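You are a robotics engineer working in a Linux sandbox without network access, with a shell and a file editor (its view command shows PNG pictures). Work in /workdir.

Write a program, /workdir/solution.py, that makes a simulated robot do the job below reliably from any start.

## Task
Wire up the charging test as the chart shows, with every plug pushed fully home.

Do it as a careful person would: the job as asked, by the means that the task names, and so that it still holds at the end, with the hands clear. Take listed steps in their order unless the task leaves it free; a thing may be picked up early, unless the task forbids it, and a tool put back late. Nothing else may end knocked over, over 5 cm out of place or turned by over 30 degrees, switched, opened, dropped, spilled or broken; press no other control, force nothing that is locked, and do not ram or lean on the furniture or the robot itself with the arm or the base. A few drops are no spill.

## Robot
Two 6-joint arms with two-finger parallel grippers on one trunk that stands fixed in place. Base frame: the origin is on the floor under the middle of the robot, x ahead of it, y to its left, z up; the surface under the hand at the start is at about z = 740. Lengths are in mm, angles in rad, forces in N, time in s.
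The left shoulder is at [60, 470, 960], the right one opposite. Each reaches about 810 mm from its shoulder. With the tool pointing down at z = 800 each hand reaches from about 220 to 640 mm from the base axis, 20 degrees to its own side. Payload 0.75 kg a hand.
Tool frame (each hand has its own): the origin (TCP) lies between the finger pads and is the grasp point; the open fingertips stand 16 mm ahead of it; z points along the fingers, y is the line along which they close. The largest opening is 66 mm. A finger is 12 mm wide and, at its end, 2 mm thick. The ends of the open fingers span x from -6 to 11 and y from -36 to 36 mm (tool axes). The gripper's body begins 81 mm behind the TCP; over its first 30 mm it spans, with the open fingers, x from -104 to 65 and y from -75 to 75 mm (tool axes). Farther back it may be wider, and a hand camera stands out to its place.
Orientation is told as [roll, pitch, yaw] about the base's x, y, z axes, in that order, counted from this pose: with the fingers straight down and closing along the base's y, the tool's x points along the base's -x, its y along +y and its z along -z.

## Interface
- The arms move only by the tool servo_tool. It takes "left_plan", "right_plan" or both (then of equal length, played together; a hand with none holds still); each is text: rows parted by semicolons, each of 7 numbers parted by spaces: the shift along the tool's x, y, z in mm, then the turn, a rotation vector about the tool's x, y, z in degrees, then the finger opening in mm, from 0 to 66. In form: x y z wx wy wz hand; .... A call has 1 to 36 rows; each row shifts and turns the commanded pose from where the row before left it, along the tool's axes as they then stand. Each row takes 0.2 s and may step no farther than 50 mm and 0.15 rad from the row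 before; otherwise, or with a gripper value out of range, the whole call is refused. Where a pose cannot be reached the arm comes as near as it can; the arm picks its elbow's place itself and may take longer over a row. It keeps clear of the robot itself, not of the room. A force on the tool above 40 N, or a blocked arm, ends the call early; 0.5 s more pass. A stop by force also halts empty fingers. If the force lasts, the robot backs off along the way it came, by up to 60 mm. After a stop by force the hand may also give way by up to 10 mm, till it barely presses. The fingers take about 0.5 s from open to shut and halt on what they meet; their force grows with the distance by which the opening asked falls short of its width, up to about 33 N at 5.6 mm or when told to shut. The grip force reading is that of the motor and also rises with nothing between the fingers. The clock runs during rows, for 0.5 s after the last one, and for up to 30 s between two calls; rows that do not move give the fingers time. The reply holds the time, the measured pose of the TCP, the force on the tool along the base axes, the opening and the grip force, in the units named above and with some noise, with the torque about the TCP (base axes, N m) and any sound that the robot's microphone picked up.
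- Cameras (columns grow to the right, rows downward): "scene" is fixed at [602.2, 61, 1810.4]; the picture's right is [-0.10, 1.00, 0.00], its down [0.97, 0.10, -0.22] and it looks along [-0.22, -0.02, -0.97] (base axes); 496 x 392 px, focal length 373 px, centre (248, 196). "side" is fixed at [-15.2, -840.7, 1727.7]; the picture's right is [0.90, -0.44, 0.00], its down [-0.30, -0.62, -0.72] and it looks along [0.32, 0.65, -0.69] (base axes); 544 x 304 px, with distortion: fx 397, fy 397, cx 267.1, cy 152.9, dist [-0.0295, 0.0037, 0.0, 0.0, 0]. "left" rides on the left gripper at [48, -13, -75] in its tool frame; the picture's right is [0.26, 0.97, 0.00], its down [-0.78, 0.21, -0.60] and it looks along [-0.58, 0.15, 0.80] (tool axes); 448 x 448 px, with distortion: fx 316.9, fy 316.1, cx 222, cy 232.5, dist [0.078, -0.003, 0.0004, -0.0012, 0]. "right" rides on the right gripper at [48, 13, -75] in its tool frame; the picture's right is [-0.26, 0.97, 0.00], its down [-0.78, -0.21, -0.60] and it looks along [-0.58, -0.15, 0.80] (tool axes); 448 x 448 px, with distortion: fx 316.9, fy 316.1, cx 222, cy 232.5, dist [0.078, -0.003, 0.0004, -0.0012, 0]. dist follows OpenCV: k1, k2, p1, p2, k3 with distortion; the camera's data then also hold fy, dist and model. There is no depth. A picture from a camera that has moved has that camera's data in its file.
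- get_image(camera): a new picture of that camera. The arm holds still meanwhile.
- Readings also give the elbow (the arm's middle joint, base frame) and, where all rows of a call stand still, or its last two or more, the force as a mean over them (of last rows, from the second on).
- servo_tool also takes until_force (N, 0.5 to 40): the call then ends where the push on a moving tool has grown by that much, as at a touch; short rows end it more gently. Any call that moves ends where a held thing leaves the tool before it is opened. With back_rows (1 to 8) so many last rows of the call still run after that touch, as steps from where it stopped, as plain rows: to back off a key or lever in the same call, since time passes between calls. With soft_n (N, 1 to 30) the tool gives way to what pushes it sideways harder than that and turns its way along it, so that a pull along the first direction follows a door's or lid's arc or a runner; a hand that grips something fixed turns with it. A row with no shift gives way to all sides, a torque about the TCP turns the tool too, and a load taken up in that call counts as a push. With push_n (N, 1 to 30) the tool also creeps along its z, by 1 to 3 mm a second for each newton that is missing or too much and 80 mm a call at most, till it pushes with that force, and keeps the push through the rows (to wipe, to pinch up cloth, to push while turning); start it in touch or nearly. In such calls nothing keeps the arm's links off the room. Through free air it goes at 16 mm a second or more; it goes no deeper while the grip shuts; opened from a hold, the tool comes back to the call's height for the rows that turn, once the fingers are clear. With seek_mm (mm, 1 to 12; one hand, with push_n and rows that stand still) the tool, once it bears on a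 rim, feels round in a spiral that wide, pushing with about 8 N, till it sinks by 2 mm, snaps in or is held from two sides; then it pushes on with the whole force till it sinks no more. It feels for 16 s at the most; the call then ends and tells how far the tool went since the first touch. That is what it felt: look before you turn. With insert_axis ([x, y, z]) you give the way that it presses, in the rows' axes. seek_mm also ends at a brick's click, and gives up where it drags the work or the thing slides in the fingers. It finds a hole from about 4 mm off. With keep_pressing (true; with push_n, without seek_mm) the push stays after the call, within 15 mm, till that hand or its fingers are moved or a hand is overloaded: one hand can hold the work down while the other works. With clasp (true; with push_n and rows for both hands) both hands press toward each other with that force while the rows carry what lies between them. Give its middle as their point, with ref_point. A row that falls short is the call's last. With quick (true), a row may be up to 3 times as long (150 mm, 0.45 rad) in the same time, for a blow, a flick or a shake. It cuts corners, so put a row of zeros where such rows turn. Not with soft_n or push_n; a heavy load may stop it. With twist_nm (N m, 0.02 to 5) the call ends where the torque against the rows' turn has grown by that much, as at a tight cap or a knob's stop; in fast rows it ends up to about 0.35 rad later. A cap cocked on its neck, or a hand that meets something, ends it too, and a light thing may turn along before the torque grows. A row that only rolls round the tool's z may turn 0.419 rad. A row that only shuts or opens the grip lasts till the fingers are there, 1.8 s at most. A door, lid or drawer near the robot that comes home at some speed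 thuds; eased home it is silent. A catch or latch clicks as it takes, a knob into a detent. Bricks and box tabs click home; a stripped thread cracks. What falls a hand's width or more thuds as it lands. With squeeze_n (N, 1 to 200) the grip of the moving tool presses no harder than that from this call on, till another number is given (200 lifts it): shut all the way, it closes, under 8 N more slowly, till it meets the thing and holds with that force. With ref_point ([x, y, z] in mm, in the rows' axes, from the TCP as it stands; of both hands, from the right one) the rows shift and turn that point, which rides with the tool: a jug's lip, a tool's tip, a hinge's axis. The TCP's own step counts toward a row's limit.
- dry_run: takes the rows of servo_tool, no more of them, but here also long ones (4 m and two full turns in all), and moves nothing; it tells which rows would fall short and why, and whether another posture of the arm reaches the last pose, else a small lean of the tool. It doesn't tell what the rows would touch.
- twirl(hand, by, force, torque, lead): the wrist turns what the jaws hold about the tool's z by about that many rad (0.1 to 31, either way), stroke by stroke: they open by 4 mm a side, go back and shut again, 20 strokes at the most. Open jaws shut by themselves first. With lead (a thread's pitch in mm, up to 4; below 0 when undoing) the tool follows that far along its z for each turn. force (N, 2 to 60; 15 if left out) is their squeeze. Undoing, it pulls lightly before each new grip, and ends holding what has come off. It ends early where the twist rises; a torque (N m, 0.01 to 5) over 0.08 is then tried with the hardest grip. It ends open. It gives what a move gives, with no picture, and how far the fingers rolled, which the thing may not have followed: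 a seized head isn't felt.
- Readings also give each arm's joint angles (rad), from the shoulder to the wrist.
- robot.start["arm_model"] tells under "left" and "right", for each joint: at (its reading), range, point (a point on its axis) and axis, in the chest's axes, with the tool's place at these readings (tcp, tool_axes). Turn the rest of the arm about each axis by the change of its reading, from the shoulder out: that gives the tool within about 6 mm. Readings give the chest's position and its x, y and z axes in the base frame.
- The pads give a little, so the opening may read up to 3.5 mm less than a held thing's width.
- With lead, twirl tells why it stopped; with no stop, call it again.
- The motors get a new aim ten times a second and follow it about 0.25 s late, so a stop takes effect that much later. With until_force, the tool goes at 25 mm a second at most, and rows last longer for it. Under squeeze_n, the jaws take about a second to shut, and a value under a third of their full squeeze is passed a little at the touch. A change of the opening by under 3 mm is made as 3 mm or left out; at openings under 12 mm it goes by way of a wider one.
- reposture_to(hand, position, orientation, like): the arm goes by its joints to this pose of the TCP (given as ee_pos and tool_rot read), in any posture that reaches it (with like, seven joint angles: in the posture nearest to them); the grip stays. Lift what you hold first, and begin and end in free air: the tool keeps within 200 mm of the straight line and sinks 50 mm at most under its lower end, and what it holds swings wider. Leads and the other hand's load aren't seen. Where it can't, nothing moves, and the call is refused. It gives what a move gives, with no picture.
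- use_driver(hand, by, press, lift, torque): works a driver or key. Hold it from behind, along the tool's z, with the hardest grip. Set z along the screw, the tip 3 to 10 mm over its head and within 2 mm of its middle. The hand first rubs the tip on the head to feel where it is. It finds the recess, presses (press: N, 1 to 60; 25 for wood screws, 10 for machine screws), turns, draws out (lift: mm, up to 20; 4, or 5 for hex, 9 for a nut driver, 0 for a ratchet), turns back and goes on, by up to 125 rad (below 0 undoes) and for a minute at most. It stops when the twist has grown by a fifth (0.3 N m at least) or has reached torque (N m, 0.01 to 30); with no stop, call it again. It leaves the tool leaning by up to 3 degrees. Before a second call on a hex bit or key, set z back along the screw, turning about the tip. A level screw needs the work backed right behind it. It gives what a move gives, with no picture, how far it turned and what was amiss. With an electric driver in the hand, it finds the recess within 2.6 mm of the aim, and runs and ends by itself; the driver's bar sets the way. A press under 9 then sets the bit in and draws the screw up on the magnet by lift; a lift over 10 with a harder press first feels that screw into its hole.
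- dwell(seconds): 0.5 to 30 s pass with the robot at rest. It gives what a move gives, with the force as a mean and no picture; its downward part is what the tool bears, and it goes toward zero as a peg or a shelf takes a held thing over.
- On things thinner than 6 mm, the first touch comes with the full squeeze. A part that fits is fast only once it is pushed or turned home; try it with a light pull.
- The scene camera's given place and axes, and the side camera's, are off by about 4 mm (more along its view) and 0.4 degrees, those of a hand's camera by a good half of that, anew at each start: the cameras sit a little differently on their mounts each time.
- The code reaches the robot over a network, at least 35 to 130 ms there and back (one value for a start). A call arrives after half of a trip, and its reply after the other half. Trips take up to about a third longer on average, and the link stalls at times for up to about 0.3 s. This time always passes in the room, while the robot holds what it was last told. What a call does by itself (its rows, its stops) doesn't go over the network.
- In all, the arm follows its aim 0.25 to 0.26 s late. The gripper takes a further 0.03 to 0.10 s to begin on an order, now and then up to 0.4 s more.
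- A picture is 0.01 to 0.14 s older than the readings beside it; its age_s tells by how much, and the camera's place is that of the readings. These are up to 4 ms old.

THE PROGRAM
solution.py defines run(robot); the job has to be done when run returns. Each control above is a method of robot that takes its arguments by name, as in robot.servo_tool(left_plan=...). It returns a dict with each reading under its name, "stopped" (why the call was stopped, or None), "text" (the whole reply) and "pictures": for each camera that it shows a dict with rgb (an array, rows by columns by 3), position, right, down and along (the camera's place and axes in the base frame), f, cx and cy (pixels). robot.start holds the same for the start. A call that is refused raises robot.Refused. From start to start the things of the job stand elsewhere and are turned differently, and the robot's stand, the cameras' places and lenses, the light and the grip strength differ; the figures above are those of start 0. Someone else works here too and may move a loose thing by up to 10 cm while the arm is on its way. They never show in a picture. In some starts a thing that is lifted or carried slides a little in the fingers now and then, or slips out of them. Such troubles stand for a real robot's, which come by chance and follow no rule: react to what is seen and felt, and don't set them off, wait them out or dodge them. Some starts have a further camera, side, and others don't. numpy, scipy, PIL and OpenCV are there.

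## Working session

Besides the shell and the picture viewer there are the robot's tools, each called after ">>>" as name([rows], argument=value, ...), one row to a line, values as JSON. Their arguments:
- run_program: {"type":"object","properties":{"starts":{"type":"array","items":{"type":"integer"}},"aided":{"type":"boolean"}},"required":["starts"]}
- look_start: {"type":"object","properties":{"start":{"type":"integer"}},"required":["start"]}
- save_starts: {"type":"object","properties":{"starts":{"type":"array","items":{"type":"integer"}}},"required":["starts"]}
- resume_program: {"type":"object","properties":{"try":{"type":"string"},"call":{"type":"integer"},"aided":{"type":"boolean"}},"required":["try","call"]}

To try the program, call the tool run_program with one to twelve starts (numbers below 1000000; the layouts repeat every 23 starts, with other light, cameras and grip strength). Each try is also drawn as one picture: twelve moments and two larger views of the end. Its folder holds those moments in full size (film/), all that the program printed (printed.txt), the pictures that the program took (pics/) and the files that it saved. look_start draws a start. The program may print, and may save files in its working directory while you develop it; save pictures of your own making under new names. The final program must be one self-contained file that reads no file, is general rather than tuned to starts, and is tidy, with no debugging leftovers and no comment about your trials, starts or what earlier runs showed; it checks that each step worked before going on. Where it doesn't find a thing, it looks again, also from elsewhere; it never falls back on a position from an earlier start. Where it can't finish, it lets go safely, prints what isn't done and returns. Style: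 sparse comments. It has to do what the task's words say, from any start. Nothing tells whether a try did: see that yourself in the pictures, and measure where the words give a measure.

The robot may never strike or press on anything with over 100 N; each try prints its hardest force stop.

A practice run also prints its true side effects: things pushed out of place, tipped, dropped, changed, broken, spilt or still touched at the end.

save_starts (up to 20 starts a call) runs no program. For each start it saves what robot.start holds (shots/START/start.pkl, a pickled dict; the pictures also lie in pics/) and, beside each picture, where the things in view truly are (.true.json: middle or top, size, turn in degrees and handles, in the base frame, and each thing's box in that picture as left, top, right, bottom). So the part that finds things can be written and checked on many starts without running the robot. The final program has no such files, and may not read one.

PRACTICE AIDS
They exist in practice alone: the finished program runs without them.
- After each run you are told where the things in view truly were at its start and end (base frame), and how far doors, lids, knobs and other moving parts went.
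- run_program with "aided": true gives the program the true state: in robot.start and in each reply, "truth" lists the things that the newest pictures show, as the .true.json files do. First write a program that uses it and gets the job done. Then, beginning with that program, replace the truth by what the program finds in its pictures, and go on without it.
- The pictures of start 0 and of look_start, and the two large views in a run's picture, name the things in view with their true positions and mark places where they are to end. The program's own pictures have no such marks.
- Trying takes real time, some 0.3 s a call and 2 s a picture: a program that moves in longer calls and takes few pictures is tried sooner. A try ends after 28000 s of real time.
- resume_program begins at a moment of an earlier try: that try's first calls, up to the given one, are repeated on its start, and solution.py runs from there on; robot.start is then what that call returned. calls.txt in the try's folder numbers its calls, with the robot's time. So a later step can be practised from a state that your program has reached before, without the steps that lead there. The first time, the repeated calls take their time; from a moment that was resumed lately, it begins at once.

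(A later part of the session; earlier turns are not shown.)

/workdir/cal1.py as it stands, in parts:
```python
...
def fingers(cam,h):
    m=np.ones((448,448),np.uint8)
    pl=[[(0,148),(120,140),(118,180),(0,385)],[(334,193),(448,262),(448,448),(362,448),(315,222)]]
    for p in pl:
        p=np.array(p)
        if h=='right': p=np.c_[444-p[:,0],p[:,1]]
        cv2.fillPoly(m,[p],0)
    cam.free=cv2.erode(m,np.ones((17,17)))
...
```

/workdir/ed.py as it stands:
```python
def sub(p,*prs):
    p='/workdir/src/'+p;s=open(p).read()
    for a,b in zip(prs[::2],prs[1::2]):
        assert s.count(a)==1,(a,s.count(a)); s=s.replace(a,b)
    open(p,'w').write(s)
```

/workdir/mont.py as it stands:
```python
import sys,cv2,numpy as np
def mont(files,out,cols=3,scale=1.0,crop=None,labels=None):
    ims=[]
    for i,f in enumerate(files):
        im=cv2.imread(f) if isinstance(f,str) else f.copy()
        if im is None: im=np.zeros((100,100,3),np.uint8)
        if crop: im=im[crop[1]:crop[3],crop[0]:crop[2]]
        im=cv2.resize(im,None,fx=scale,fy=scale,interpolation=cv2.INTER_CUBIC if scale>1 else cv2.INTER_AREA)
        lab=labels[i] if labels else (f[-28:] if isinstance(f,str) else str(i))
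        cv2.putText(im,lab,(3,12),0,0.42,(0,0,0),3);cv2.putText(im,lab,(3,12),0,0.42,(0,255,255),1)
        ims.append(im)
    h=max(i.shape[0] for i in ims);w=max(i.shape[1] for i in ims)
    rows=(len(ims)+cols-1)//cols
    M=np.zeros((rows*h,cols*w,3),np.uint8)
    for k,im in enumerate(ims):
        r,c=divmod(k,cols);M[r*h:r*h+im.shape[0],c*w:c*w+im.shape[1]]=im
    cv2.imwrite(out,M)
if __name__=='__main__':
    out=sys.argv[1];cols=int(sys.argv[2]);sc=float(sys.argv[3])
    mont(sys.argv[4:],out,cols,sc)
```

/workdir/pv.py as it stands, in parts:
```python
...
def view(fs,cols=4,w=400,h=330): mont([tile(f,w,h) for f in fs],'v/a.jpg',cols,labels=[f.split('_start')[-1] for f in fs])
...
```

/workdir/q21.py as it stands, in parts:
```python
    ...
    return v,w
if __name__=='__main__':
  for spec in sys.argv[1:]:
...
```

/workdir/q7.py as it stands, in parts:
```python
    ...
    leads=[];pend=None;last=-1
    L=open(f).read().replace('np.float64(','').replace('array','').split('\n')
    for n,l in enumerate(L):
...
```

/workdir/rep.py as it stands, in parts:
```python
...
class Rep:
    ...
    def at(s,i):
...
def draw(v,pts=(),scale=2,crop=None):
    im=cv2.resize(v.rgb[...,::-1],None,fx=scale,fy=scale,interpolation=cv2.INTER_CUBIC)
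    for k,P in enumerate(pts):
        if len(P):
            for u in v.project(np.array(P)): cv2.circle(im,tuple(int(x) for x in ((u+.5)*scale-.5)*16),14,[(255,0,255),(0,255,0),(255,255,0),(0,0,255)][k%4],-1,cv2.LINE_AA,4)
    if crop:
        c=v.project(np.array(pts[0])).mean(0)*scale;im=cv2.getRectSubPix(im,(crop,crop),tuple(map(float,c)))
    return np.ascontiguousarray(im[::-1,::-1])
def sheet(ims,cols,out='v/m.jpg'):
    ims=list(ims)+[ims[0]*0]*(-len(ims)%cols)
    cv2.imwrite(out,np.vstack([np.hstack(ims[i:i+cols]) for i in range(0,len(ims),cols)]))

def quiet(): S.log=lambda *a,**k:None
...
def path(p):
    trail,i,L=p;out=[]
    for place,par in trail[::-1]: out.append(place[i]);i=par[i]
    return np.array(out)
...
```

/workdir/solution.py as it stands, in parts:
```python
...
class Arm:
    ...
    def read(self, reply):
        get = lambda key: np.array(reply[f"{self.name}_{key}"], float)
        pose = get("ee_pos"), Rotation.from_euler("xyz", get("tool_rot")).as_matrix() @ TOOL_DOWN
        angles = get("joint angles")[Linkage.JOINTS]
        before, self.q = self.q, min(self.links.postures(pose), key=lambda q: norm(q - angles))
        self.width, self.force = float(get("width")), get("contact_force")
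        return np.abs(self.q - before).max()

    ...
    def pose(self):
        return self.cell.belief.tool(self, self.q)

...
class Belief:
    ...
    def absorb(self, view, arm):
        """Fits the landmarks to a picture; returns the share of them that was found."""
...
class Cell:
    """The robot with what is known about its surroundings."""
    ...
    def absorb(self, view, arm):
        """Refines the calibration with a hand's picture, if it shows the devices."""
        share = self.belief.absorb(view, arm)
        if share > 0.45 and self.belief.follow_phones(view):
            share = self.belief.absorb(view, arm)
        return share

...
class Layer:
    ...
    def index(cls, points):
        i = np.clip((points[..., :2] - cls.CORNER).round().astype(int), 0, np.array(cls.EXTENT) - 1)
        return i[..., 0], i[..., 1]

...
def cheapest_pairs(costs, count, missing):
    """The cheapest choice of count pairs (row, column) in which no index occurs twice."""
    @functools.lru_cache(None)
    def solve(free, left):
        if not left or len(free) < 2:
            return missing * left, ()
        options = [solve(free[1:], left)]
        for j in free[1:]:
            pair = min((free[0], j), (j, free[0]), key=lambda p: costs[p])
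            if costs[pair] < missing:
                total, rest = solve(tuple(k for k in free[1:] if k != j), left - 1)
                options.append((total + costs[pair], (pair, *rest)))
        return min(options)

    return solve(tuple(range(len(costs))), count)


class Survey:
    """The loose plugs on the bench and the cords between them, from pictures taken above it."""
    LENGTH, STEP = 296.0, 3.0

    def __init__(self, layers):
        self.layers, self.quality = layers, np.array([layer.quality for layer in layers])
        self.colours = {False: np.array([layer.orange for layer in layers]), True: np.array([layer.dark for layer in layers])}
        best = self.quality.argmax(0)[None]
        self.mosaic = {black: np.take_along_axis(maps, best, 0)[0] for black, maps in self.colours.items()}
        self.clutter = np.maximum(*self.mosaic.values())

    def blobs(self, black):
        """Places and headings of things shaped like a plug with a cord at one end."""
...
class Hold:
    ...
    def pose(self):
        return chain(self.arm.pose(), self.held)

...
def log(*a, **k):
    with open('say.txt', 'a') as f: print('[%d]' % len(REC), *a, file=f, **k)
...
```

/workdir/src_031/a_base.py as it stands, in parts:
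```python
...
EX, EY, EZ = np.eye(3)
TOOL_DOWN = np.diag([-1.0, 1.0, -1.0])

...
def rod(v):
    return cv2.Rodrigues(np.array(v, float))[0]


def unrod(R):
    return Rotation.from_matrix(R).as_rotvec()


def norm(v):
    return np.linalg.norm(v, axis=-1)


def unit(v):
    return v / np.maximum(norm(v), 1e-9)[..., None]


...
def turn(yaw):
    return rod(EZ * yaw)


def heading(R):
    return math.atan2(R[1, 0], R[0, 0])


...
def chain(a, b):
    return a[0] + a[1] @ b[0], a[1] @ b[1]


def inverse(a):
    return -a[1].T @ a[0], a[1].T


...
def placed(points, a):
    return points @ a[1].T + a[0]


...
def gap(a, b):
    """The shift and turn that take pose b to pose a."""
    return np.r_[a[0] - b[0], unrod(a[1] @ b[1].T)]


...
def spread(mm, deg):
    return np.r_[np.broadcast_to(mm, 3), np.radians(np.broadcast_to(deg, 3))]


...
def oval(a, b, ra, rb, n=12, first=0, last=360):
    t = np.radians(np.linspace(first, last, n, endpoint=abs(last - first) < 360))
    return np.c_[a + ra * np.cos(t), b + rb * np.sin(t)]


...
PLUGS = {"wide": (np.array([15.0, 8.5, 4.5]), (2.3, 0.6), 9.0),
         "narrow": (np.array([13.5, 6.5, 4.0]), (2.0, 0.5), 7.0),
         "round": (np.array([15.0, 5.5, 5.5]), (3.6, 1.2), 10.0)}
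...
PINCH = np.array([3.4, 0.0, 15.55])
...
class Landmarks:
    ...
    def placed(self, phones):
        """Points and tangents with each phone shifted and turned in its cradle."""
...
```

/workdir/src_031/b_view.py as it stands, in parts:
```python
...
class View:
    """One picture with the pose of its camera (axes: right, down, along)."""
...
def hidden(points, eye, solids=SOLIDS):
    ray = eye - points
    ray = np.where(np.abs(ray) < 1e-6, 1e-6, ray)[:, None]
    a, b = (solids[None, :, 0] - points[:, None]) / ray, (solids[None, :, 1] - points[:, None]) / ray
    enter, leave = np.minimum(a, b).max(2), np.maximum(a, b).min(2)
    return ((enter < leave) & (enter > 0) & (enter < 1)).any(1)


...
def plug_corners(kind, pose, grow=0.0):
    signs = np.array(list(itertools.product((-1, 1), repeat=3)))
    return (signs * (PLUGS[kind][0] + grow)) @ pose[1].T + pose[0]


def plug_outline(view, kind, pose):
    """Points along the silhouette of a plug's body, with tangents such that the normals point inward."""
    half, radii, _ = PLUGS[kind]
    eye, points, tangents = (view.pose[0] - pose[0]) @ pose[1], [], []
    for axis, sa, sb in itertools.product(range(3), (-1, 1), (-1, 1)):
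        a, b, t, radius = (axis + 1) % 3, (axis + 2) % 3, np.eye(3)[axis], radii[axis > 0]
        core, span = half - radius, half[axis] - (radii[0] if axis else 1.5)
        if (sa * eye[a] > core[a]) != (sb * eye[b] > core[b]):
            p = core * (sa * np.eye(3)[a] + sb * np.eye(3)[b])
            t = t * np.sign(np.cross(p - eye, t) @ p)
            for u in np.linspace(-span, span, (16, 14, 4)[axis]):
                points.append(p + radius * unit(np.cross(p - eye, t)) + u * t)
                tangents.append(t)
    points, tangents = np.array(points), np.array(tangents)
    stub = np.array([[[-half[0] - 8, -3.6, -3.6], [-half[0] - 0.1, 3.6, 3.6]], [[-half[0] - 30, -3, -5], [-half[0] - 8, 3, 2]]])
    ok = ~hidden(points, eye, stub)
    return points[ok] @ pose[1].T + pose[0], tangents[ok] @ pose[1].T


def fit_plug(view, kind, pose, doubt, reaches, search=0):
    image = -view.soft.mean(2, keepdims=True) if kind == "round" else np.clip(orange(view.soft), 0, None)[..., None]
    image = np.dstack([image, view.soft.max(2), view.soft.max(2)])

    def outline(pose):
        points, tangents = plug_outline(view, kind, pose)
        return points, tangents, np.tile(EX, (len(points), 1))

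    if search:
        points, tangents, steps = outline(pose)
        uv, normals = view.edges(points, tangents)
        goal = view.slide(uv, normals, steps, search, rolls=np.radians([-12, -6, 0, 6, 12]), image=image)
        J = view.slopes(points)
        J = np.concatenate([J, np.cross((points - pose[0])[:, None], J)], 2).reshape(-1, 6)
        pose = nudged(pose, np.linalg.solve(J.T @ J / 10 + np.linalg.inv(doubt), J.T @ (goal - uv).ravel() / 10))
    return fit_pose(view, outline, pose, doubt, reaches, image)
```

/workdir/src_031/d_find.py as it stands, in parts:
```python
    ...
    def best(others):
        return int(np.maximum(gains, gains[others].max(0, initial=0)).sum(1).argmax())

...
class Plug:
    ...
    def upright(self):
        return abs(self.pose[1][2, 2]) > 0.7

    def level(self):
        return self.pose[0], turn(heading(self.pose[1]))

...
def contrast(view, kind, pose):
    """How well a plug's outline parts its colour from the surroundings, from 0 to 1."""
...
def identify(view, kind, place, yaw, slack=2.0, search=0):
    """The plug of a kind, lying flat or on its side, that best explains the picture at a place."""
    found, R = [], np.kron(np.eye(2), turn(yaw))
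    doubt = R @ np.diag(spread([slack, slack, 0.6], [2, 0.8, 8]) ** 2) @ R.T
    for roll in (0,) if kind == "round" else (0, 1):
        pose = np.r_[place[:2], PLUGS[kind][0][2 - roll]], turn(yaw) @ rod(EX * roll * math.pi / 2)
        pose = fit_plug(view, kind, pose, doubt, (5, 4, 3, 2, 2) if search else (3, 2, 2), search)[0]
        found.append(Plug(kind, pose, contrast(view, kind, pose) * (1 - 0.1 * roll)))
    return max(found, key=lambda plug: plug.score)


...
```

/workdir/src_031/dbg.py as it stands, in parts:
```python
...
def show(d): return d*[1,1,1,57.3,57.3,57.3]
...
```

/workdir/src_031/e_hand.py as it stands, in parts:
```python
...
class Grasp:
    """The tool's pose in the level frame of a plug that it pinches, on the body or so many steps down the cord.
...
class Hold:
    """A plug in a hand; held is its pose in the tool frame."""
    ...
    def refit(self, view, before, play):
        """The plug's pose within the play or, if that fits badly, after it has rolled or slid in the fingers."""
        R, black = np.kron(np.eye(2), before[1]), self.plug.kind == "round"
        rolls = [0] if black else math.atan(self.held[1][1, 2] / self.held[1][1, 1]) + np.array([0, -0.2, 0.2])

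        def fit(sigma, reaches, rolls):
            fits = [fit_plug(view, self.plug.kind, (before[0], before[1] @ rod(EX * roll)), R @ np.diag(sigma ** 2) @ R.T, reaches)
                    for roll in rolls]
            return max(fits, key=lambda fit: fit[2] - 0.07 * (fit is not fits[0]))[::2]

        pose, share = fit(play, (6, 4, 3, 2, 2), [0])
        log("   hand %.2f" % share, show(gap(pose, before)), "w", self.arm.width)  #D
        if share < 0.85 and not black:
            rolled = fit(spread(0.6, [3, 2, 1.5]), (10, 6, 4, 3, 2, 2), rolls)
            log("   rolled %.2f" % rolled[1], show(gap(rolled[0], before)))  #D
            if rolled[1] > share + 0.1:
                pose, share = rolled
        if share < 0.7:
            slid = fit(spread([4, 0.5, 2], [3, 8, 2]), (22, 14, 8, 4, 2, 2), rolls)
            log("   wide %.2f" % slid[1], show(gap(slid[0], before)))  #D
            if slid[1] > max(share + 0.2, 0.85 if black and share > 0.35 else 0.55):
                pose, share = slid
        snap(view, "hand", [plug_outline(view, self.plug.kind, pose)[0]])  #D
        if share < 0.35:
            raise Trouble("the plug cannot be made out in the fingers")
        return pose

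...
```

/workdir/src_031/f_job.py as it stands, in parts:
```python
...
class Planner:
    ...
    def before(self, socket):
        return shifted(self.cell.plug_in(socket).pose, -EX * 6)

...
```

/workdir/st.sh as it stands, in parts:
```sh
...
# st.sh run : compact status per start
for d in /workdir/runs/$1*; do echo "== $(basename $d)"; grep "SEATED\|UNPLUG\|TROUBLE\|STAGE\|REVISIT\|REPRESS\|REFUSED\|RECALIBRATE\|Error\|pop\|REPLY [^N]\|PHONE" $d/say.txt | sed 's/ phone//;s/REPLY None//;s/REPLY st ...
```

View /workdir/v/a.jpg

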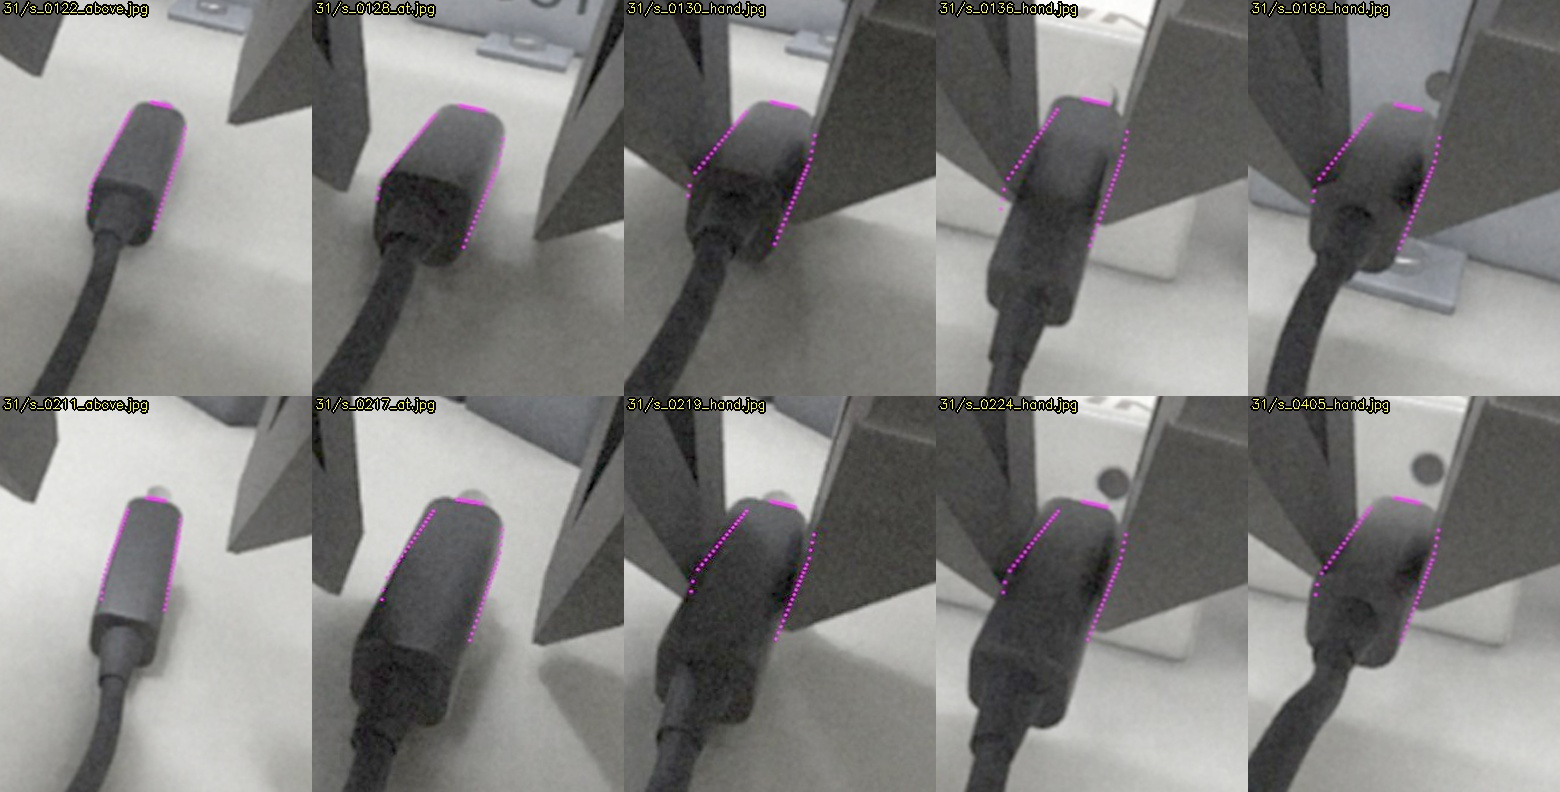

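```bash
cd /workdir && cat ed.py tools.py | head -60; ls runs | tail -30 | tr '\n' ' '; du -sh runs; df -h /workdir | tail -1; cat q25.py | head -40
```

```text
def sub(p,*prs):
    p='/workdir/src/'+p;s=open(p).read()
    for a,b in zip(prs[::2],prs[1::2]):
        assert s.count(a)==1,(a,s.count(a)); s=s.replace(a,b)
    open(p,'w').write(s)
import pickle,json,glob,os,numpy as np,cv2
from scipy.spatial.transform import Rotation as Rot
from mont import mont
def start(s): return pickle.load(open(f'shots/{s}/start.pkl','rb'))
def truth(s): return json.load(open(f'shots/{s}/pics/000_scene.true.json'))['things']
def rowoff(s):
    # offset of the row against start 0
    L=[(0,0),(0,0),(-50,-50),(-50,0),(0,-50),(-50,50),(-50,0),(0,50),(-50,100),(0,0),(0,-100),(-50,-50),(-50,-50),(-100,-50),(-50,50),(0,0),(-50,0),(-50,-50),(0,-100),(0,-100),(0,-50),(-50,100),(0,0)]
    return np.array([*L[s%23],0.])
def camRt(p):
    R=np.array([p['right'],p['down'],p['along']],float); u,_,v=np.linalg.svd(R); return u@v,np.array(p['position'],float)
def proj(p,X,Rt=None):
    R,t=Rt or camRt(p); Y=(np.asarray(X,float)-t)@R.T
    x=Y[...,0]/Y[...,2];y=Y[...,1]/Y[...,2]
    d=p.get('dist',np.zeros(5)); r2=x*x+y*y; k=1+d[0]*r2+d[1]*r2*r2
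    xd=x*k+2*d[2]*x*y+d[3]*(r2+2*x*x); yd=y*k+d[2]*(r2+2*y*y)+2*d[3]*x*y
    return np.stack([p['f']*xd+p['cx'],p.get('fy',p['f'])*yd+p['cy']],-1)
def rect(p,o,u,v,nu,nv,Rt=None):
    g=np.mgrid[0:nv,0:nu]; X=np.array(o,float)+g[1][...,None]*np.array(u,float)+g[0][...,None]*np.array(v,float)
    m=proj(p,X,Rt).astype(np.float32)
    return cv2.remap(np.ascontiguousarray(p['rgb'][...,::-1]),m[...,0],m[...,1],cv2.INTER_CUBIC)
def log(run): 
    d=sorted(glob.glob(f'runs/{run}*'))[0]
    return pickle.load(open(d+'/log.pkl','rb'))
028_start10 028_start13 028_start3 029_start1 029_start10 029_start13 029_start2 029_start4 029_start5 029_start6 029_start7 030_start12 030_start13 030_start14 030_start15 030_start18 030_start20 030_start21 030_start32 030_start39 030_start40 030_start45 031_start13 031_start20 031_start23 031_start26 031_start31 031_start34 031_start42 031_start59 8.8G	runs
/dev/vda        252G   11G   71G  13% /
import pickle, sys, glob, numpy as np, cv2
from solution import *
import solution
solution.log=lambda *a,**k: None
for d in sorted(glob.glob('runs/029*')+glob.glob('runs/027*')+glob.glob('runs/018*')):
    try: L=pickle.load(open(d+'/log.pkl','rb'))
    except Exception as e: print(d,e); continue
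    st=L[0]
    class R: start=st
    cell=Cell(R)
    for name,arm in cell.arms.items():
        pics=[r['pictures'][name] for r in L[:22] if r['pictures'] and name in r['pictures']][:4]
        out=[];best=None
        fits=[]
        for p in pics:
            best=p['rgb'] if best is None else np.maximum(best,p['rgb'])
            v=View(dict(p,rgb=best))
            fits.append(find_mount(v,arm.mount,arm.width))
        ref=fits[-1][0]
        def tipshift(m):
            # where the tool point near the pinch appears
            return norm(placed(placed(PINCH,inverse(m)),ref)-PINCH)
        singles=[find_mount(View(p),arm.mount,arm.width) for p in pics[1:]]
        print(d[5:],name[0],np.round(show(gap(ref,arm.mount)),1),' cum',' '.join('%.2f/%.2f'%(tipshift(m),s) for m,s in fits),' single',' '.join('%.2f/%.2f'%(tipshift(m),s) for m,s in singles))
```

```bash
cd /workdir && cp solution.py sol_old.py && python3 - <<'E'
from ed import sub
s=open('/workdir/src/b_view.py').read()
a=s.index('def plug_outline');b=s.index('def fit_plug')
new='''@functools.lru_cache(None)
def plug_edges(kind):
    """Points on the rounded edges of a plug's body: centre and radius of the rounding, and the normals on its two sides."""
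    half, radii, _ = PLUGS[kind]
    rows, axes = [], np.eye(3)
    for axis, sa, sb in itertools.product(range(3), (-1, 1), (-1, 1)):
        a, b, radius = sa * axes[(axis + 1) % 3], sb * axes[(axis + 2) % 3], radii[axis > 0]
        span = half[axis] - (radii[0] if axis else 1.5)
        rows += [[*((half - radius) * (a + b) + u * axes[axis]), *a, *b, radius] for u in np.linspace(-span, span, (16, 14, 4)[axis])]
    for signs, angle in itertools.product(CORNERS, np.linspace(0.2, 1.37, int(radii[0] ** 2 / 2))):
        normal = signs * [0, math.cos(angle), math.sin(angle)]
        rows.append([*(signs * (half - np.array(radii)[[1, 0, 0]]) + normal * (radii[0] - radii[1])), *(signs * EX), *normal, radii[1]])
    return np.split(np.array(rows), [3, 6, 9], axis=1)


def plug_outline(view, kind, pose):
    """Points along the silhouette of a plug's body, with tangents such that the normals point inward."""
    (centres, a, b, radii), eye, tail = plug_edges(kind), placed(view.pose[0], inverse(pose)), -PLUGS[kind][0][0]
    rays, tangents = centres - eye, np.cross(a, b)
    tangents *= np.sign((np.cross(rays, tangents) * (a + b)).sum(1, keepdims=True))
    points = centres + radii * unit(np.cross(rays, tangents))
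    stub = np.array([[[tail - 8, -3.6, -3.6], [tail - 0.1, 3.6, 3.6]], [[tail - 30, -3, -5], [tail - 8, 3, 2]]])
    ok = (((rays * a).sum(1) < 0) != ((rays * b).sum(1) < 0)) & ~hidden(points, eye, stub)
    return placed(points[ok], pose), tangents[ok] @ pose[1].T


'''
open('/workdir/src/b_view.py','w').write(s[:a]+new+s[b:])
sub('b_view.py','''    signs = np.array(list(itertools.product((-1, 1), repeat=3)))
    return (signs * (PLUGS[kind][0] + grow)) @ pose[1].T + pose[0]''','''    return placed(CORNERS * (PLUGS[kind][0] + grow), pose)''')
sub('a_base.py','TOOL_DOWN = np','CORNERS = np.array(list(itertools.product((-1, 1), repeat=3)))\nTOOL_DOWN = np')
E
./mk.sh a_ b_ c_ d_ e_ f_
cat > ds.py <<'E'
# dataset of close-ups: one record per pick
from rep import *
import re,sys
quiet()
num=lambda s:np.array([float(x) for x in re.findall(r'-?\d+\.?\d*(?:e-?\d+)?',s)])
out=[]
for d in sorted(glob.glob('runs/029*')+glob.glob('runs/03[0-9]*')):
    if not os.path.exists(d+'/log.pkl'): continue
    R=Rep(d[5:]+'') if False else None
    import tools
    L=pickle.load(open(d+'/log.pkl','rb'))
    R=Rep.__new__(Rep);R.L=L;R.start=L[0];R.cell=S.Cell(R);R.B=R.cell.belief
    cur=None
    for l in open(d+'/say.txt'):
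        m=re.match(r'\[(\d+)\] +(\S+)(.*)',l.replace('np.float64',''))
        if not m: continue
        i,w,rest=int(m[1]),m[2],m[3]
        if w=='pick':
            m=re.match(r' (\w+) (\w+) \[(.*?)\] (\S+) \((.*?)\)',rest)
            cur=dict(run=d[5:],arm=m[1],kind=m[2],pos=num(m[3]),yaw=np.radians(float(m[4])),how=num(m[5]),pics=[],press=[]);out.append(cur)
        elif w in('above','at','hand') and cur is not None:
            arm,v=R.at(i)
            if w=='above': R.B.absorb(v,arm)
            cur['pics'].append(dict(i=i,w=w,pic=dict(L[i]['pictures'][arm.name]),pose=v.pose,free=np.packbits(v.free),tool=arm.pose(),width=arm.width,line=rest))
        elif w=='press' and cur is not None: cur['press'].append((i,num(rest)[:4]))
        elif w in('SEATED','TROUBLE','REPRESS','UNPLUG'): cur=None
    print(d,len(out),flush=True)
for k in S.PLUGS: pickle.dump([o for o in out if o['kind']==k],open('ds_%s.pkl'%k,'wb'))
E
time python3 ds.py | tail -1; ls -la ds_*
```

```text
runs/031_start59 278
-rw-r--r-- 1 agent agent 326683670 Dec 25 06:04 ds_narrow.pkl
-rw-r--r-- 1 agent agent 150155826 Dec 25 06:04 ds_round.pkl
-rw-r--r-- 1 agent agent 327941290 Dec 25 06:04 ds_wide.pkl
real	0m10.171s
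user	0m7.868s
sys	0m2.628s
```

```bash
cd /workdir && python3 - <<'E'
from ed import sub
sub('d_find.py','''    """The plug of a kind, lying flat or on its side, that best explains the picture at a place."""
    found, R = [], np.kron(np.eye(2), turn(yaw))
    doubt = R @ np.diag(spread([slack, slack, 0.6], [2, 0.8, 8]) ** 2) @ R.T
    for roll in (0,) if kind == "round" else (0, 1):
        pose = np.r_[place[:2], PLUGS[kind][0][2 - roll]], turn(yaw) @ rod(EX * roll * math.pi / 2)
        pose = fit_plug(view, kind, pose, doubt, (5, 4, 3, 2, 2) if search else (3, 2, 2), search)[0]
        found.append(Plug(kind, pose, contrast(view, kind, pose) * (1 - 0.1 * roll)))
''','''    """The plug of a kind that best explains the picture at a place, lying flat or as its cord may have tipped it."""
    found, R = [], np.kron(np.eye(2), turn(yaw))
    doubt = R @ np.diag(spread([slack, slack, 0.6], [2, 0.8, 8]) ** 2) @ R.T
    for tipped in [0 * EX, 45 * EX, -10 * EY] if kind == "round" else [0 * EX, 90 * EX]:
        rest = turn(yaw) @ rod(np.radians(tipped))
        pose = np.r_[place[:2], np.abs(rest[2]) @ PLUGS[kind][0]], rest
        pose = fit_plug(view, kind, pose, doubt, (5, 4, 3, 2, 2) if search else (3, 2, 2), search)[0]
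        found.append(Plug(kind, pose, contrast(view, kind, pose) * (1 - 0.1 * tipped.any())))
''','''        return abs(self.pose[1][2, 2]) > 0.7
''','''        return self.kind == "round" or abs(self.pose[1][2, 2]) > 0.7
''')
sub('e_hand.py','''        """The plug's pose within the play or, if that fits badly, after it has rolled or slid in the fingers."""
        R, black = np.kron(np.eye(2), before[1]), self.plug.kind == "round"
        rolls = [0] if black else math.atan(self.held[1][1, 2] / self.held[1][1, 1]) + np.array([0, -0.2, 0.2])

        def fit(sigma, reaches, rolls):
            fits = [fit_plug(view, self.plug.kind, (before[0], before[1] @ rod(EX * roll)), R @ np.diag(sigma ** 2) @ R.T, reaches)
                    for roll in rolls]
            return max(fits, key=lambda fit: fit[2] - 0.07 * (fit is not fits[0]))[::2]

        pose, share = fit(play, (6, 4, 3, 2, 2), [0])
        log("   hand %.2f" % share, show(gap(pose, before)), "w", self.arm.width)  #D
        if share < 0.85 and not black:
            rolled = fit(spread(0.6, [3, 2, 1.5]), (10, 6, 4, 3, 2, 2), rolls)
            log("   rolled %.2f" % rolled[1], show(gap(rolled[0], before)))  #D
            if rolled[1] > share + 0.1:
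                pose, share = rolled
        if share < 0.7:
            slid = fit(spread([4, 0.5, 2], [3, 8, 2]), (22, 14, 8, 4, 2, 2), rolls)
''','''        """The plug's pose within the play or, if that fits badly, after it has turned or slid in the fingers."""
        R, black = np.kron(np.eye(2), before[1]), self.plug.kind == "round"
        pivot = placed(PINCH, inverse(self.held)) * EX
        turns = np.outer(math.atan(self.held[1][1, 2] / self.held[1][1, 1]) + np.array([0, -0.2, 0.2]), EX)
        if black:
            turns = np.outer(np.radians([0, -9, 9, -18, 18, -27, 27]), EY)

        def fit(sigma, reaches, turns):
            poses = [chain(before, (pivot - rod(v) @ pivot, rod(v))) for v in turns]
            fits = [fit_plug(view, self.plug.kind, pose, R @ np.diag(sigma ** 2) @ R.T, reaches) for pose in poses]
            return max(fits, key=lambda fit: fit[2] - 0.07 * (fit is not fits[0]))[::2]

        pose, share = fit(play, (6, 4, 3, 2, 2), [0 * EX])
        log("   hand %.2f" % share, show(gap(pose, before)), "w", self.arm.width)  #D
        if share < 0.85:
            turned = fit(spread(0.6, [3, 2, 1.5]), (10, 6, 4, 3, 2, 2), turns)
            log("   turned %.2f" % turned[1], show(gap(turned[0], before)))  #D
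            if turned[1] > share + 0.1:
                pose, share = turned
        if share < 0.7:
            slid = fit(spread([4, 0.5, 2], [3, 8, 2]), (22, 14, 8, 4, 2, 2), turns)
''')
E
./mk.sh a_ b_ c_ d_ e_ f_
cat > q30.py <<'E'
# replay of close-up fits, old and new
from rep import *
import sol_old as O,sys,types
for M in (S,O): M.log=lambda *a,**k:None; M.snap=lambda *a,**k:None
def mk(M,p):
    v=M.View(p['pic']);v.pose=p['pose'];v.free=np.unpackbits(p['free']).reshape(448,448).copy();return v
def chainfit(M,o):
    res=[];plug=M.Plug(o['kind'],(o['pos'],M.turn(o['yaw'])));n=0;hold=None
    for p in o['pics']:
        v=mk(M,p)
        if p['w']=='above':
            plug=M.identify(v,plug.kind,plug.pose[0],o['yaw'],4,25);res.append((p,v,plug.pose,plug.score))
        elif p['w']=='at':
            g=M.Grasp(plug,*o['how'][:4]);held=M.inverse(g.pose);R=np.kron(np.eye(2),plug.level()[1])
            doubt=R@np.diag(M.spread([1.2,1.2,.7],[1,.5,2])**2)@R.T
            pose,_,share=M.fit_plug(v,plug.kind,plug.pose,doubt,(7,4,3,2,2));res.append((p,v,pose,share))
            place,R=M.chain(M.inverse(p['tool']),(pose[0],M.turn(M.heading(pose[1]))))
            held=place*[1,0,1],M.rod(M.EY*M.unrod(R@held[1].T)[1])@held[1]
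            arm=types.SimpleNamespace(cell=types.SimpleNamespace(pops=0),width=0);hold=M.Hold(arm,g,held)
        elif hold:
            play=M.spread(*([(.7,[2,.5,2]),(.5,[1,2,1])][n] if n<2 else (.5,[1,2,1]) if plug.kind=='round' else (.3,[.5,1.5,.5])));n+=1
            try: pose=hold.refit(v,M.chain(p['tool'],hold.held),play)
            except M.Trouble: pose=M.chain(p['tool'],hold.held)
            hold.held=M.chain(M.inverse(p['tool']),pose)
            sh=M.fit_plug(v,plug.kind,pose,np.eye(6)*1e-6,(2,))[2]
            res.append((p,v,pose,sh))
    return res
def crop(v,kind,pose,txt):
    im=draw(v,[S.plug_outline(v,kind,pose)[0]],2,250);im=((im/255.)**.6*255).astype(np.uint8);im=cv2.resize(im,(195,195),interpolation=cv2.INTER_AREA)
    cv2.putText(im,txt,(2,12),0,.4,(0,0,255),1);return im
if __name__=='__main__':
    D=pickle.load(open('ds_%s.pkl'%sys.argv[1],'rb'));ims=[];st=[]
    for o in D:
        if o['how'][4]: continue
        a,b=chainfit(O,o),chainfit(S,o);s='';big=False
        for (p,v,pa,sa),(_,_,pb,sb) in list(zip(a,b))[:5]:
            d=S.chain(S.inverse(pa),pb);ang=np.degrees(S.unrod(d[1]));odd=S.norm(d[0])>1.5 or abs(ang[1])>3 or sb<.7
            s+=' | %s %.2f>%.2f x%.1f z%.1f p%.0f'%(p['w'][:2],sa,sb,d[0][0],d[0][2],ang[1]);big|=odd
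            st.append((p['w'],sa,sb))
            if odd and len(ims)<48: ims.append(crop(v,o['kind'],pb,'%s %d %.2f'%(o['run'].replace('_start',':'),p['i'],sb)))
        if big or len(sys.argv)>2: print(o['run'],o['pics'][0]['i'],s)
    for w in('above','at','hand'): x=np.array([s[1:] for s in st if s[0]==w]);print(w,len(x),np.percentile(x,[5,25,50],axis=0).T)
    if ims: sheet(ims,8,'v/a.jpg')
E
time python3 q30.py round
```

```text
029_start1 237  | ab 0.86>0.87 x-0.8 z0.2 p-0 | at 0.91>0.87 x-1.9 z0.4 p-1 | ha 1.00>1.00 x-2.0 z0.5 p-0 | ha 1.00>1.00 x-2.0 z0.5 p-0
029_start10 74  | ab 0.87>0.89 x-0.8 z0.3 p-1 | at 0.89>0.84 x-1.9 z0.5 p-0 | ha 1.00>1.00 x-2.1 z0.6 p-0 | ha 1.00>1.00 x-2.3 z0.4 p-2
029_start2 76  | ab 0.91>0.91 x-0.9 z0.3 p-1 | at 0.89>0.89 x-1.5 z0.4 p-1 | ha 1.00>1.00 x-1.7 z0.5 p-0 | ha 0.94>1.00 x-1.7 z0.4 p-1
029_start4 85  | ab 0.87>0.88 x-0.9 z0.3 p-0 | at 0.87>0.81 x-2.6 z0.8 p-1 | ha 0.95>0.84 x-2.8 z0.9 p-0 | ha 0.83>1.00 x-2.5 z0.8 p-0
029_start6 156  | ab 0.84>0.85 x-0.9 z0.3 p-1 | at 0.92>0.89 x-1.3 z0.4 p-0 | ha 1.00>0.93 x-1.7 z0.5 p-0 | ha 1.00>0.97 x-1.8 z0.4 p-1
029_start7 432  | ab 0.85>0.86 x-1.1 z0.3 p-0 | at 0.85>0.84 x-2.0 z0.5 p-0 | ha 1.00>1.00 x-2.1 z0.6 p-0 | ha 1.00>0.96 x-2.1 z0.6 p-0
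030_start12 156  | ab 0.88>0.88 x-0.9 z0.3 p-1 | at 0.96>0.89 x-2.0 z0.5 p-1 | ha 1.00>0.96 x-2.0 z0.6 p-0 | ha 1.00>0.93 x-1.9 z0.6 p-0
030_start14 235  | ab 0.85>0.86 x-0.7 z0.2 p-0 | at 0.85>0.84 x-2.0 z0.6 p-0 | ha 1.00>0.96 x-2.2 z0.6 p-0 | ha 1.00>1.00 x-2.2 z0.6 p-0
030_start15 157  | ab 0.91>0.91 x-1.1 z0.2 p-1 | at 0.88>0.88 x-2.0 z0.5 p-1 | ha 1.00>1.00 x-1.9 z0.6 p-0 | ha 1.00>1.00 x-1.9 z0.6 p-0
030_start18 76  | ab 0.93>0.94 x-1.7 z0.3 p-1 | at 0.91>0.89 x-1.7 z0.5 p-1 | ha 1.00>1.00 x-2.0 z0.6 p-0 | ha 1.00>1.00 x-2.0 z0.6 p-0
030_start21 383  | ab 0.41>0.46 x0.9 z-0.3 p0 | at 0.51>0.40 x0.6 z-0.2 p0
030_start21 450  | ab 0.94>0.94 x1.5 z-0.4 p1 | at 0.83>0.86 x2.2 z-0.3 p1 | ha 0.94>0.92 x2.2 z-0.6 p0 | ha 1.00>0.96 x2.4 z-0.4 p2
030_start21 491  | ab 0.86>0.87 x-0.8 z0.4 p-1 | at 0.96>0.86 x-1.4 z0.6 p-1 | ha 1.00>0.93 x-1.7 z0.7 p-0 | ha 0.95>0.93 x-1.7 z0.7 p-1
030_start32 81  | ab 0.96>0.96 x-1.0 z0.2 p-1 | at 1.00>1.00 x-1.1 z0.2 p-1 | ha 1.00>0.89 x-1.3 z0.4 p-0 | ha 1.00>0.90 x-1.5 z0.1 p-2
030_start39 143  | ab 0.86>0.87 x-1.0 z0.2 p-1 | at 0.81>0.83 x-2.1 z0.6 p-1 | ha 1.00>1.00 x-2.1 z0.7 p-0 | ha 0.94>0.93 x-2.0 z0.7 p-0
031_start13 59  | ab 0.97>0.97 x-1.0 z0.1 p-1 | at 0.92>0.94 x-1.2 z0.3 p-1 | ha 1.00>0.92 x-1.4 z0.4 p-0 | ha 1.00>1.00 x-1.5 z0.2 p-2
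031_start13 94  | ab 0.88>0.88 x-0.6 z0.3 p-1 | at 0.91>0.87 x-1.1 z0.4 p-1 | ha 0.94>0.89 x-1.2 z0.5 p-0 | ha 0.82>0.76 x-1.5 z0.2 p-3
031_start20 76  | ab 0.85>0.86 x-0.7 z0.2 p-0 | at 0.85>0.84 x-1.4 z0.4 p-1 | ha 1.00>1.00 x-1.8 z0.5 p-0 | ha 1.00>1.00 x-1.7 z0.5 p-0
031_start23 40  | ab 0.95>0.96 x-1.8 z0.1 p-1 | at 0.79>0.86 x-1.7 z0.5 p-0 | ha 1.00>1.00 x-2.1 z0.6 p-0 | ha 1.00>1.00 x-2.0 z0.5 p-1
031_start23 77  | ab 0.84>0.85 x-0.5 z0.2 p-0 | at 0.85>0.86 x-1.4 z0.4 p-0 | ha 1.00>1.00 x-1.7 z0.5 p-0 | ha 0.94>0.93 x-1.7 z0.4 p-1 | ha 1.00>0.90 x-1.8 z0.3 p-1
031_start31 211  | ab 0.89>0.85 x-1.7 z0.6 p-1 | at 0.79>0.78 x-1.5 z0.3 p-1 | ha 0.83>0.78 x-1.7 z0.5 p-0 | ha 0.82>0.70 x-1.8 z0.3 p-1 | ha 0.82>0.87 x-1.5 z1.5 p5
031_start31 392  | ab 0.92>0.89 x-0.8 z0.1 p-1 | at 0.83>0.80 x-1.6 z0.3 p-1 | ha 0.94>0.86 x-1.7 z0.5 p-0 | ha 1.00>1.00 x-2.2 z0.1 p-3
031_start34 77  | ab 0.87>0.88 x-1.0 z0.3 p-1 | at 0.85>0.87 x-2.6 z0.7 p-0 | ha 1.00>1.00 x-2.6 z0.8 p-0 | ha 0.93>0.91 x-2.7 z0.7 p-0
031_start34 599  | ab 0.63>0.61 x3.7 z3.1 p-9 | at 0.55>0.49 x7.0 z2.9 p-7 | ha 0.43>0.47 x7.1 z2.1 p15
031_start34 637  | ab 0.73>0.78 x-2.6 z2.2 p-1 | at 0.46>1.00 x-3.1 z1.7 p-1
031_start34 667  | ab 0.76>0.82 x-2.8 z2.2 p-1 | at 0.44>1.00 x-3.3 z1.8 p-1
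031_start34 697  | ab 0.93>0.87 x-4.9 z0.7 p-1 | at 0.81>1.00 x-5.8 z0.6 p-0
031_start34 730  | ab 0.73>0.77 x-2.5 z2.3 p-1 | at 0.46>1.00 x-2.9 z1.7 p-1
031_start34 760  | ab 0.87>0.87 x-1.1 z0.2 p-0 | at 0.83>0.86 x-2.6 z0.7 p-0 | ha 1.00>1.00 x-2.9 z0.7 p-0 | ha 1.00>1.00 x-3.2 z0.1 p-4
031_start42 71  | ab 0.85>0.87 x-0.7 z0.2 p-1 | at 0.98>0.81 x-1.2 z0.4 p-0 | ha 1.00>0.93 x-1.6 z0.5 p-0 | ha 0.94>0.93 x-1.7 z0.3 p-1
031_start59 38  | ab 0.94>0.95 x-0.9 z0.1 p-0 | at 0.85>0.84 x-1.7 z0.5 p-0 | ha 1.00>0.85 x-1.9 z0.6 p-0 | ha 1.00>1.00 x-1.9 z0.4 p-1
above 62 [[0.74 0.86 0.93]
 [0.78 0.87 0.93]]
at 58 [[0.5  0.85 0.93]
 [0.78 0.86 0.94]]
hand 109 [[0.82 0.95 1.  ]
 [0.8  0.93 1.  ]]
real	0m32.466s
user	0m31.532s
sys	0m0.873s
```

View /workdir/v/a.jpg

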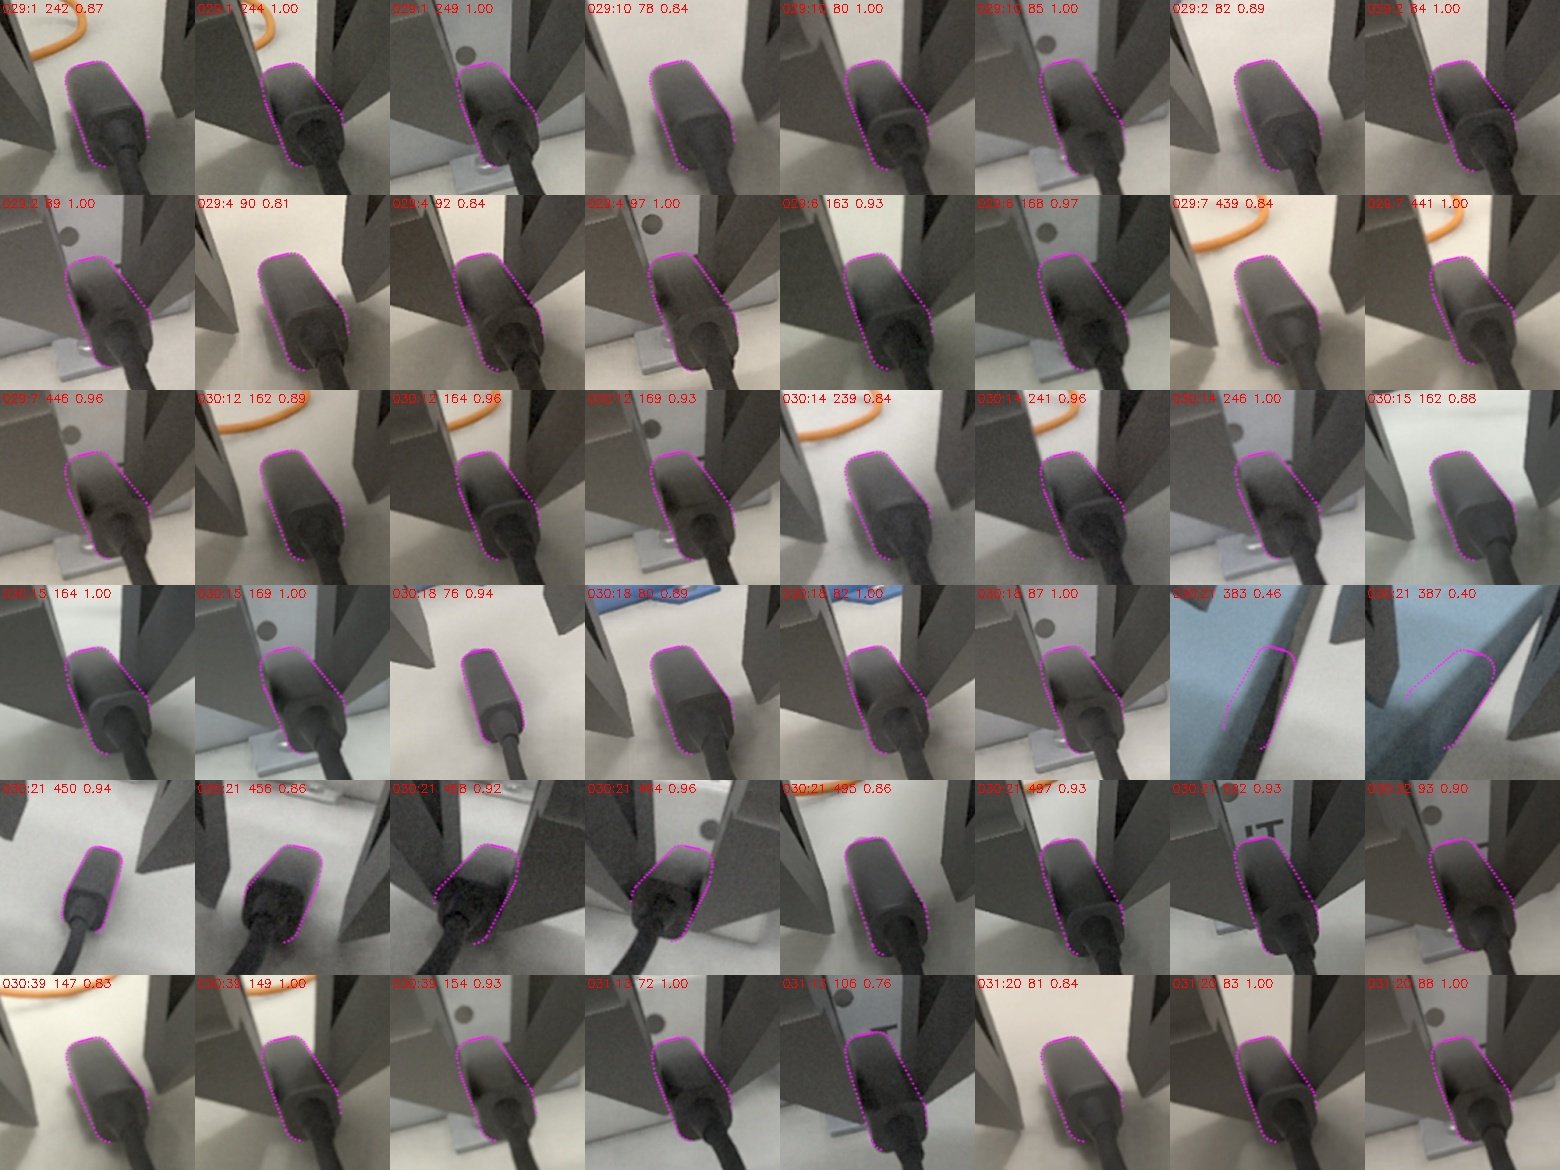

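```bash
cd /workdir && cat > q31.py <<'E'
from q30 import *
D=pickle.load(open('ds_round.pkl','rb'));ims=[]
def hyp(v,before,held,kind='round'):
    R=np.kron(np.eye(2),before[1]);pivot=S.placed(S.PINCH,S.inverse(held))*S.EX;out=[]
    for a in (0,-9,9,-18,18,-27,27):
        Rv=S.rod(S.EY*np.radians(a));pose,_,sh=S.fit_plug(v,kind,S.chain(before,(pivot-Rv@pivot,Rv)),R@np.diag(S.spread(.6,[3,2,1.5])**2)@R.T,(10,6,4,3,2,2))
        out.append((sh,np.degrees(S.unrod(before[1].T@pose[1])[1]),pose))
    return out
for o in D:
    if o['how'][4]: continue
    b=chainfit(S,o);prev=None
    for p,v,pose,sh in b[:4]:
        if p['w']=='hand':
            held=S.chain(S.inverse(p['tool']),pose)
            h=hyp(v,pose,held);best=max(h,key=lambda x:x[0])
            if (best[0]>h[0][0]+.03 and abs(best[1])>4) or (o['run'][-2:]=='31' and p['i'] in(136,219,224)):
                print(o['run'],p['i'],' '.join('%.2f@%.0f'%x[:2] for x in h));ims+=[crop(v,'round',h[0][2],'%s %d'%(o['run'],p['i'])),crop(v,'round',best[2],'%.2f'%best[0])]
sheet(ims[:48],8,'v/a.jpg')
E
python3 - <<'E'
from ed import sub
sub('b_view.py','''    for signs, angle in itertools.product(CORNERS, np.linspace(0.2, 1.37, int(radii[0] ** 2 / 2))):
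        normal = signs * [0, math.cos(angle), math.sin(angle)]
        rows.append([*(signs * (half - np.array(radii)[[1, 0, 0]]) + normal * (radii[0] - radii[1])), *(signs * EX), *normal, radii[1]])
''','''    for signs in CORNERS if kind == "round" else ():
        for normal in signs * np.c_[np.zeros(12), oval(0, 0, 1, 1, 12, 8, 82)][::4 if signs[0] > 0 else 1]:
            centre = signs * (half - np.array(radii)[[1, 0, 0]]) + normal * (radii[0] - radii[1])
            rows.append([*centre, *(signs * EX), *normal, radii[1]])
''','''    stub = np.array([[[tail - 8, -3.6, -3.6], [tail - 0.1, 3.6, 3.6]], [[tail - 30, -3, -5], [tail - 8, 3, 2]]])
''','''    stub = np.array([[[-8, -3.6, -3.6], [-0.1, 3.6, 3.6]], [[-30, -3, -5], [-8, 3, 2]]]) * (0.75 if kind == "round" else 1) + EX * tail
''')
E
./mk.sh a_ b_ c_ d_ e_ f_; time python3 q31.py
```

```text
031_start31 136 1.00@-0 1.00@-3 1.00@1 1.00@-6 0.96@3 0.49@-27 0.55@19
031_start31 219 0.62@-3 0.41@-8 0.78@1 0.50@-15 0.47@19 0.23@-28 0.33@27
031_start31 224 1.00@0 1.00@-2 1.00@2 0.92@-5 0.67@15 0.45@-26 0.66@22
real	0m33.836s
user	0m33.450s
sys	0m0.506s
```

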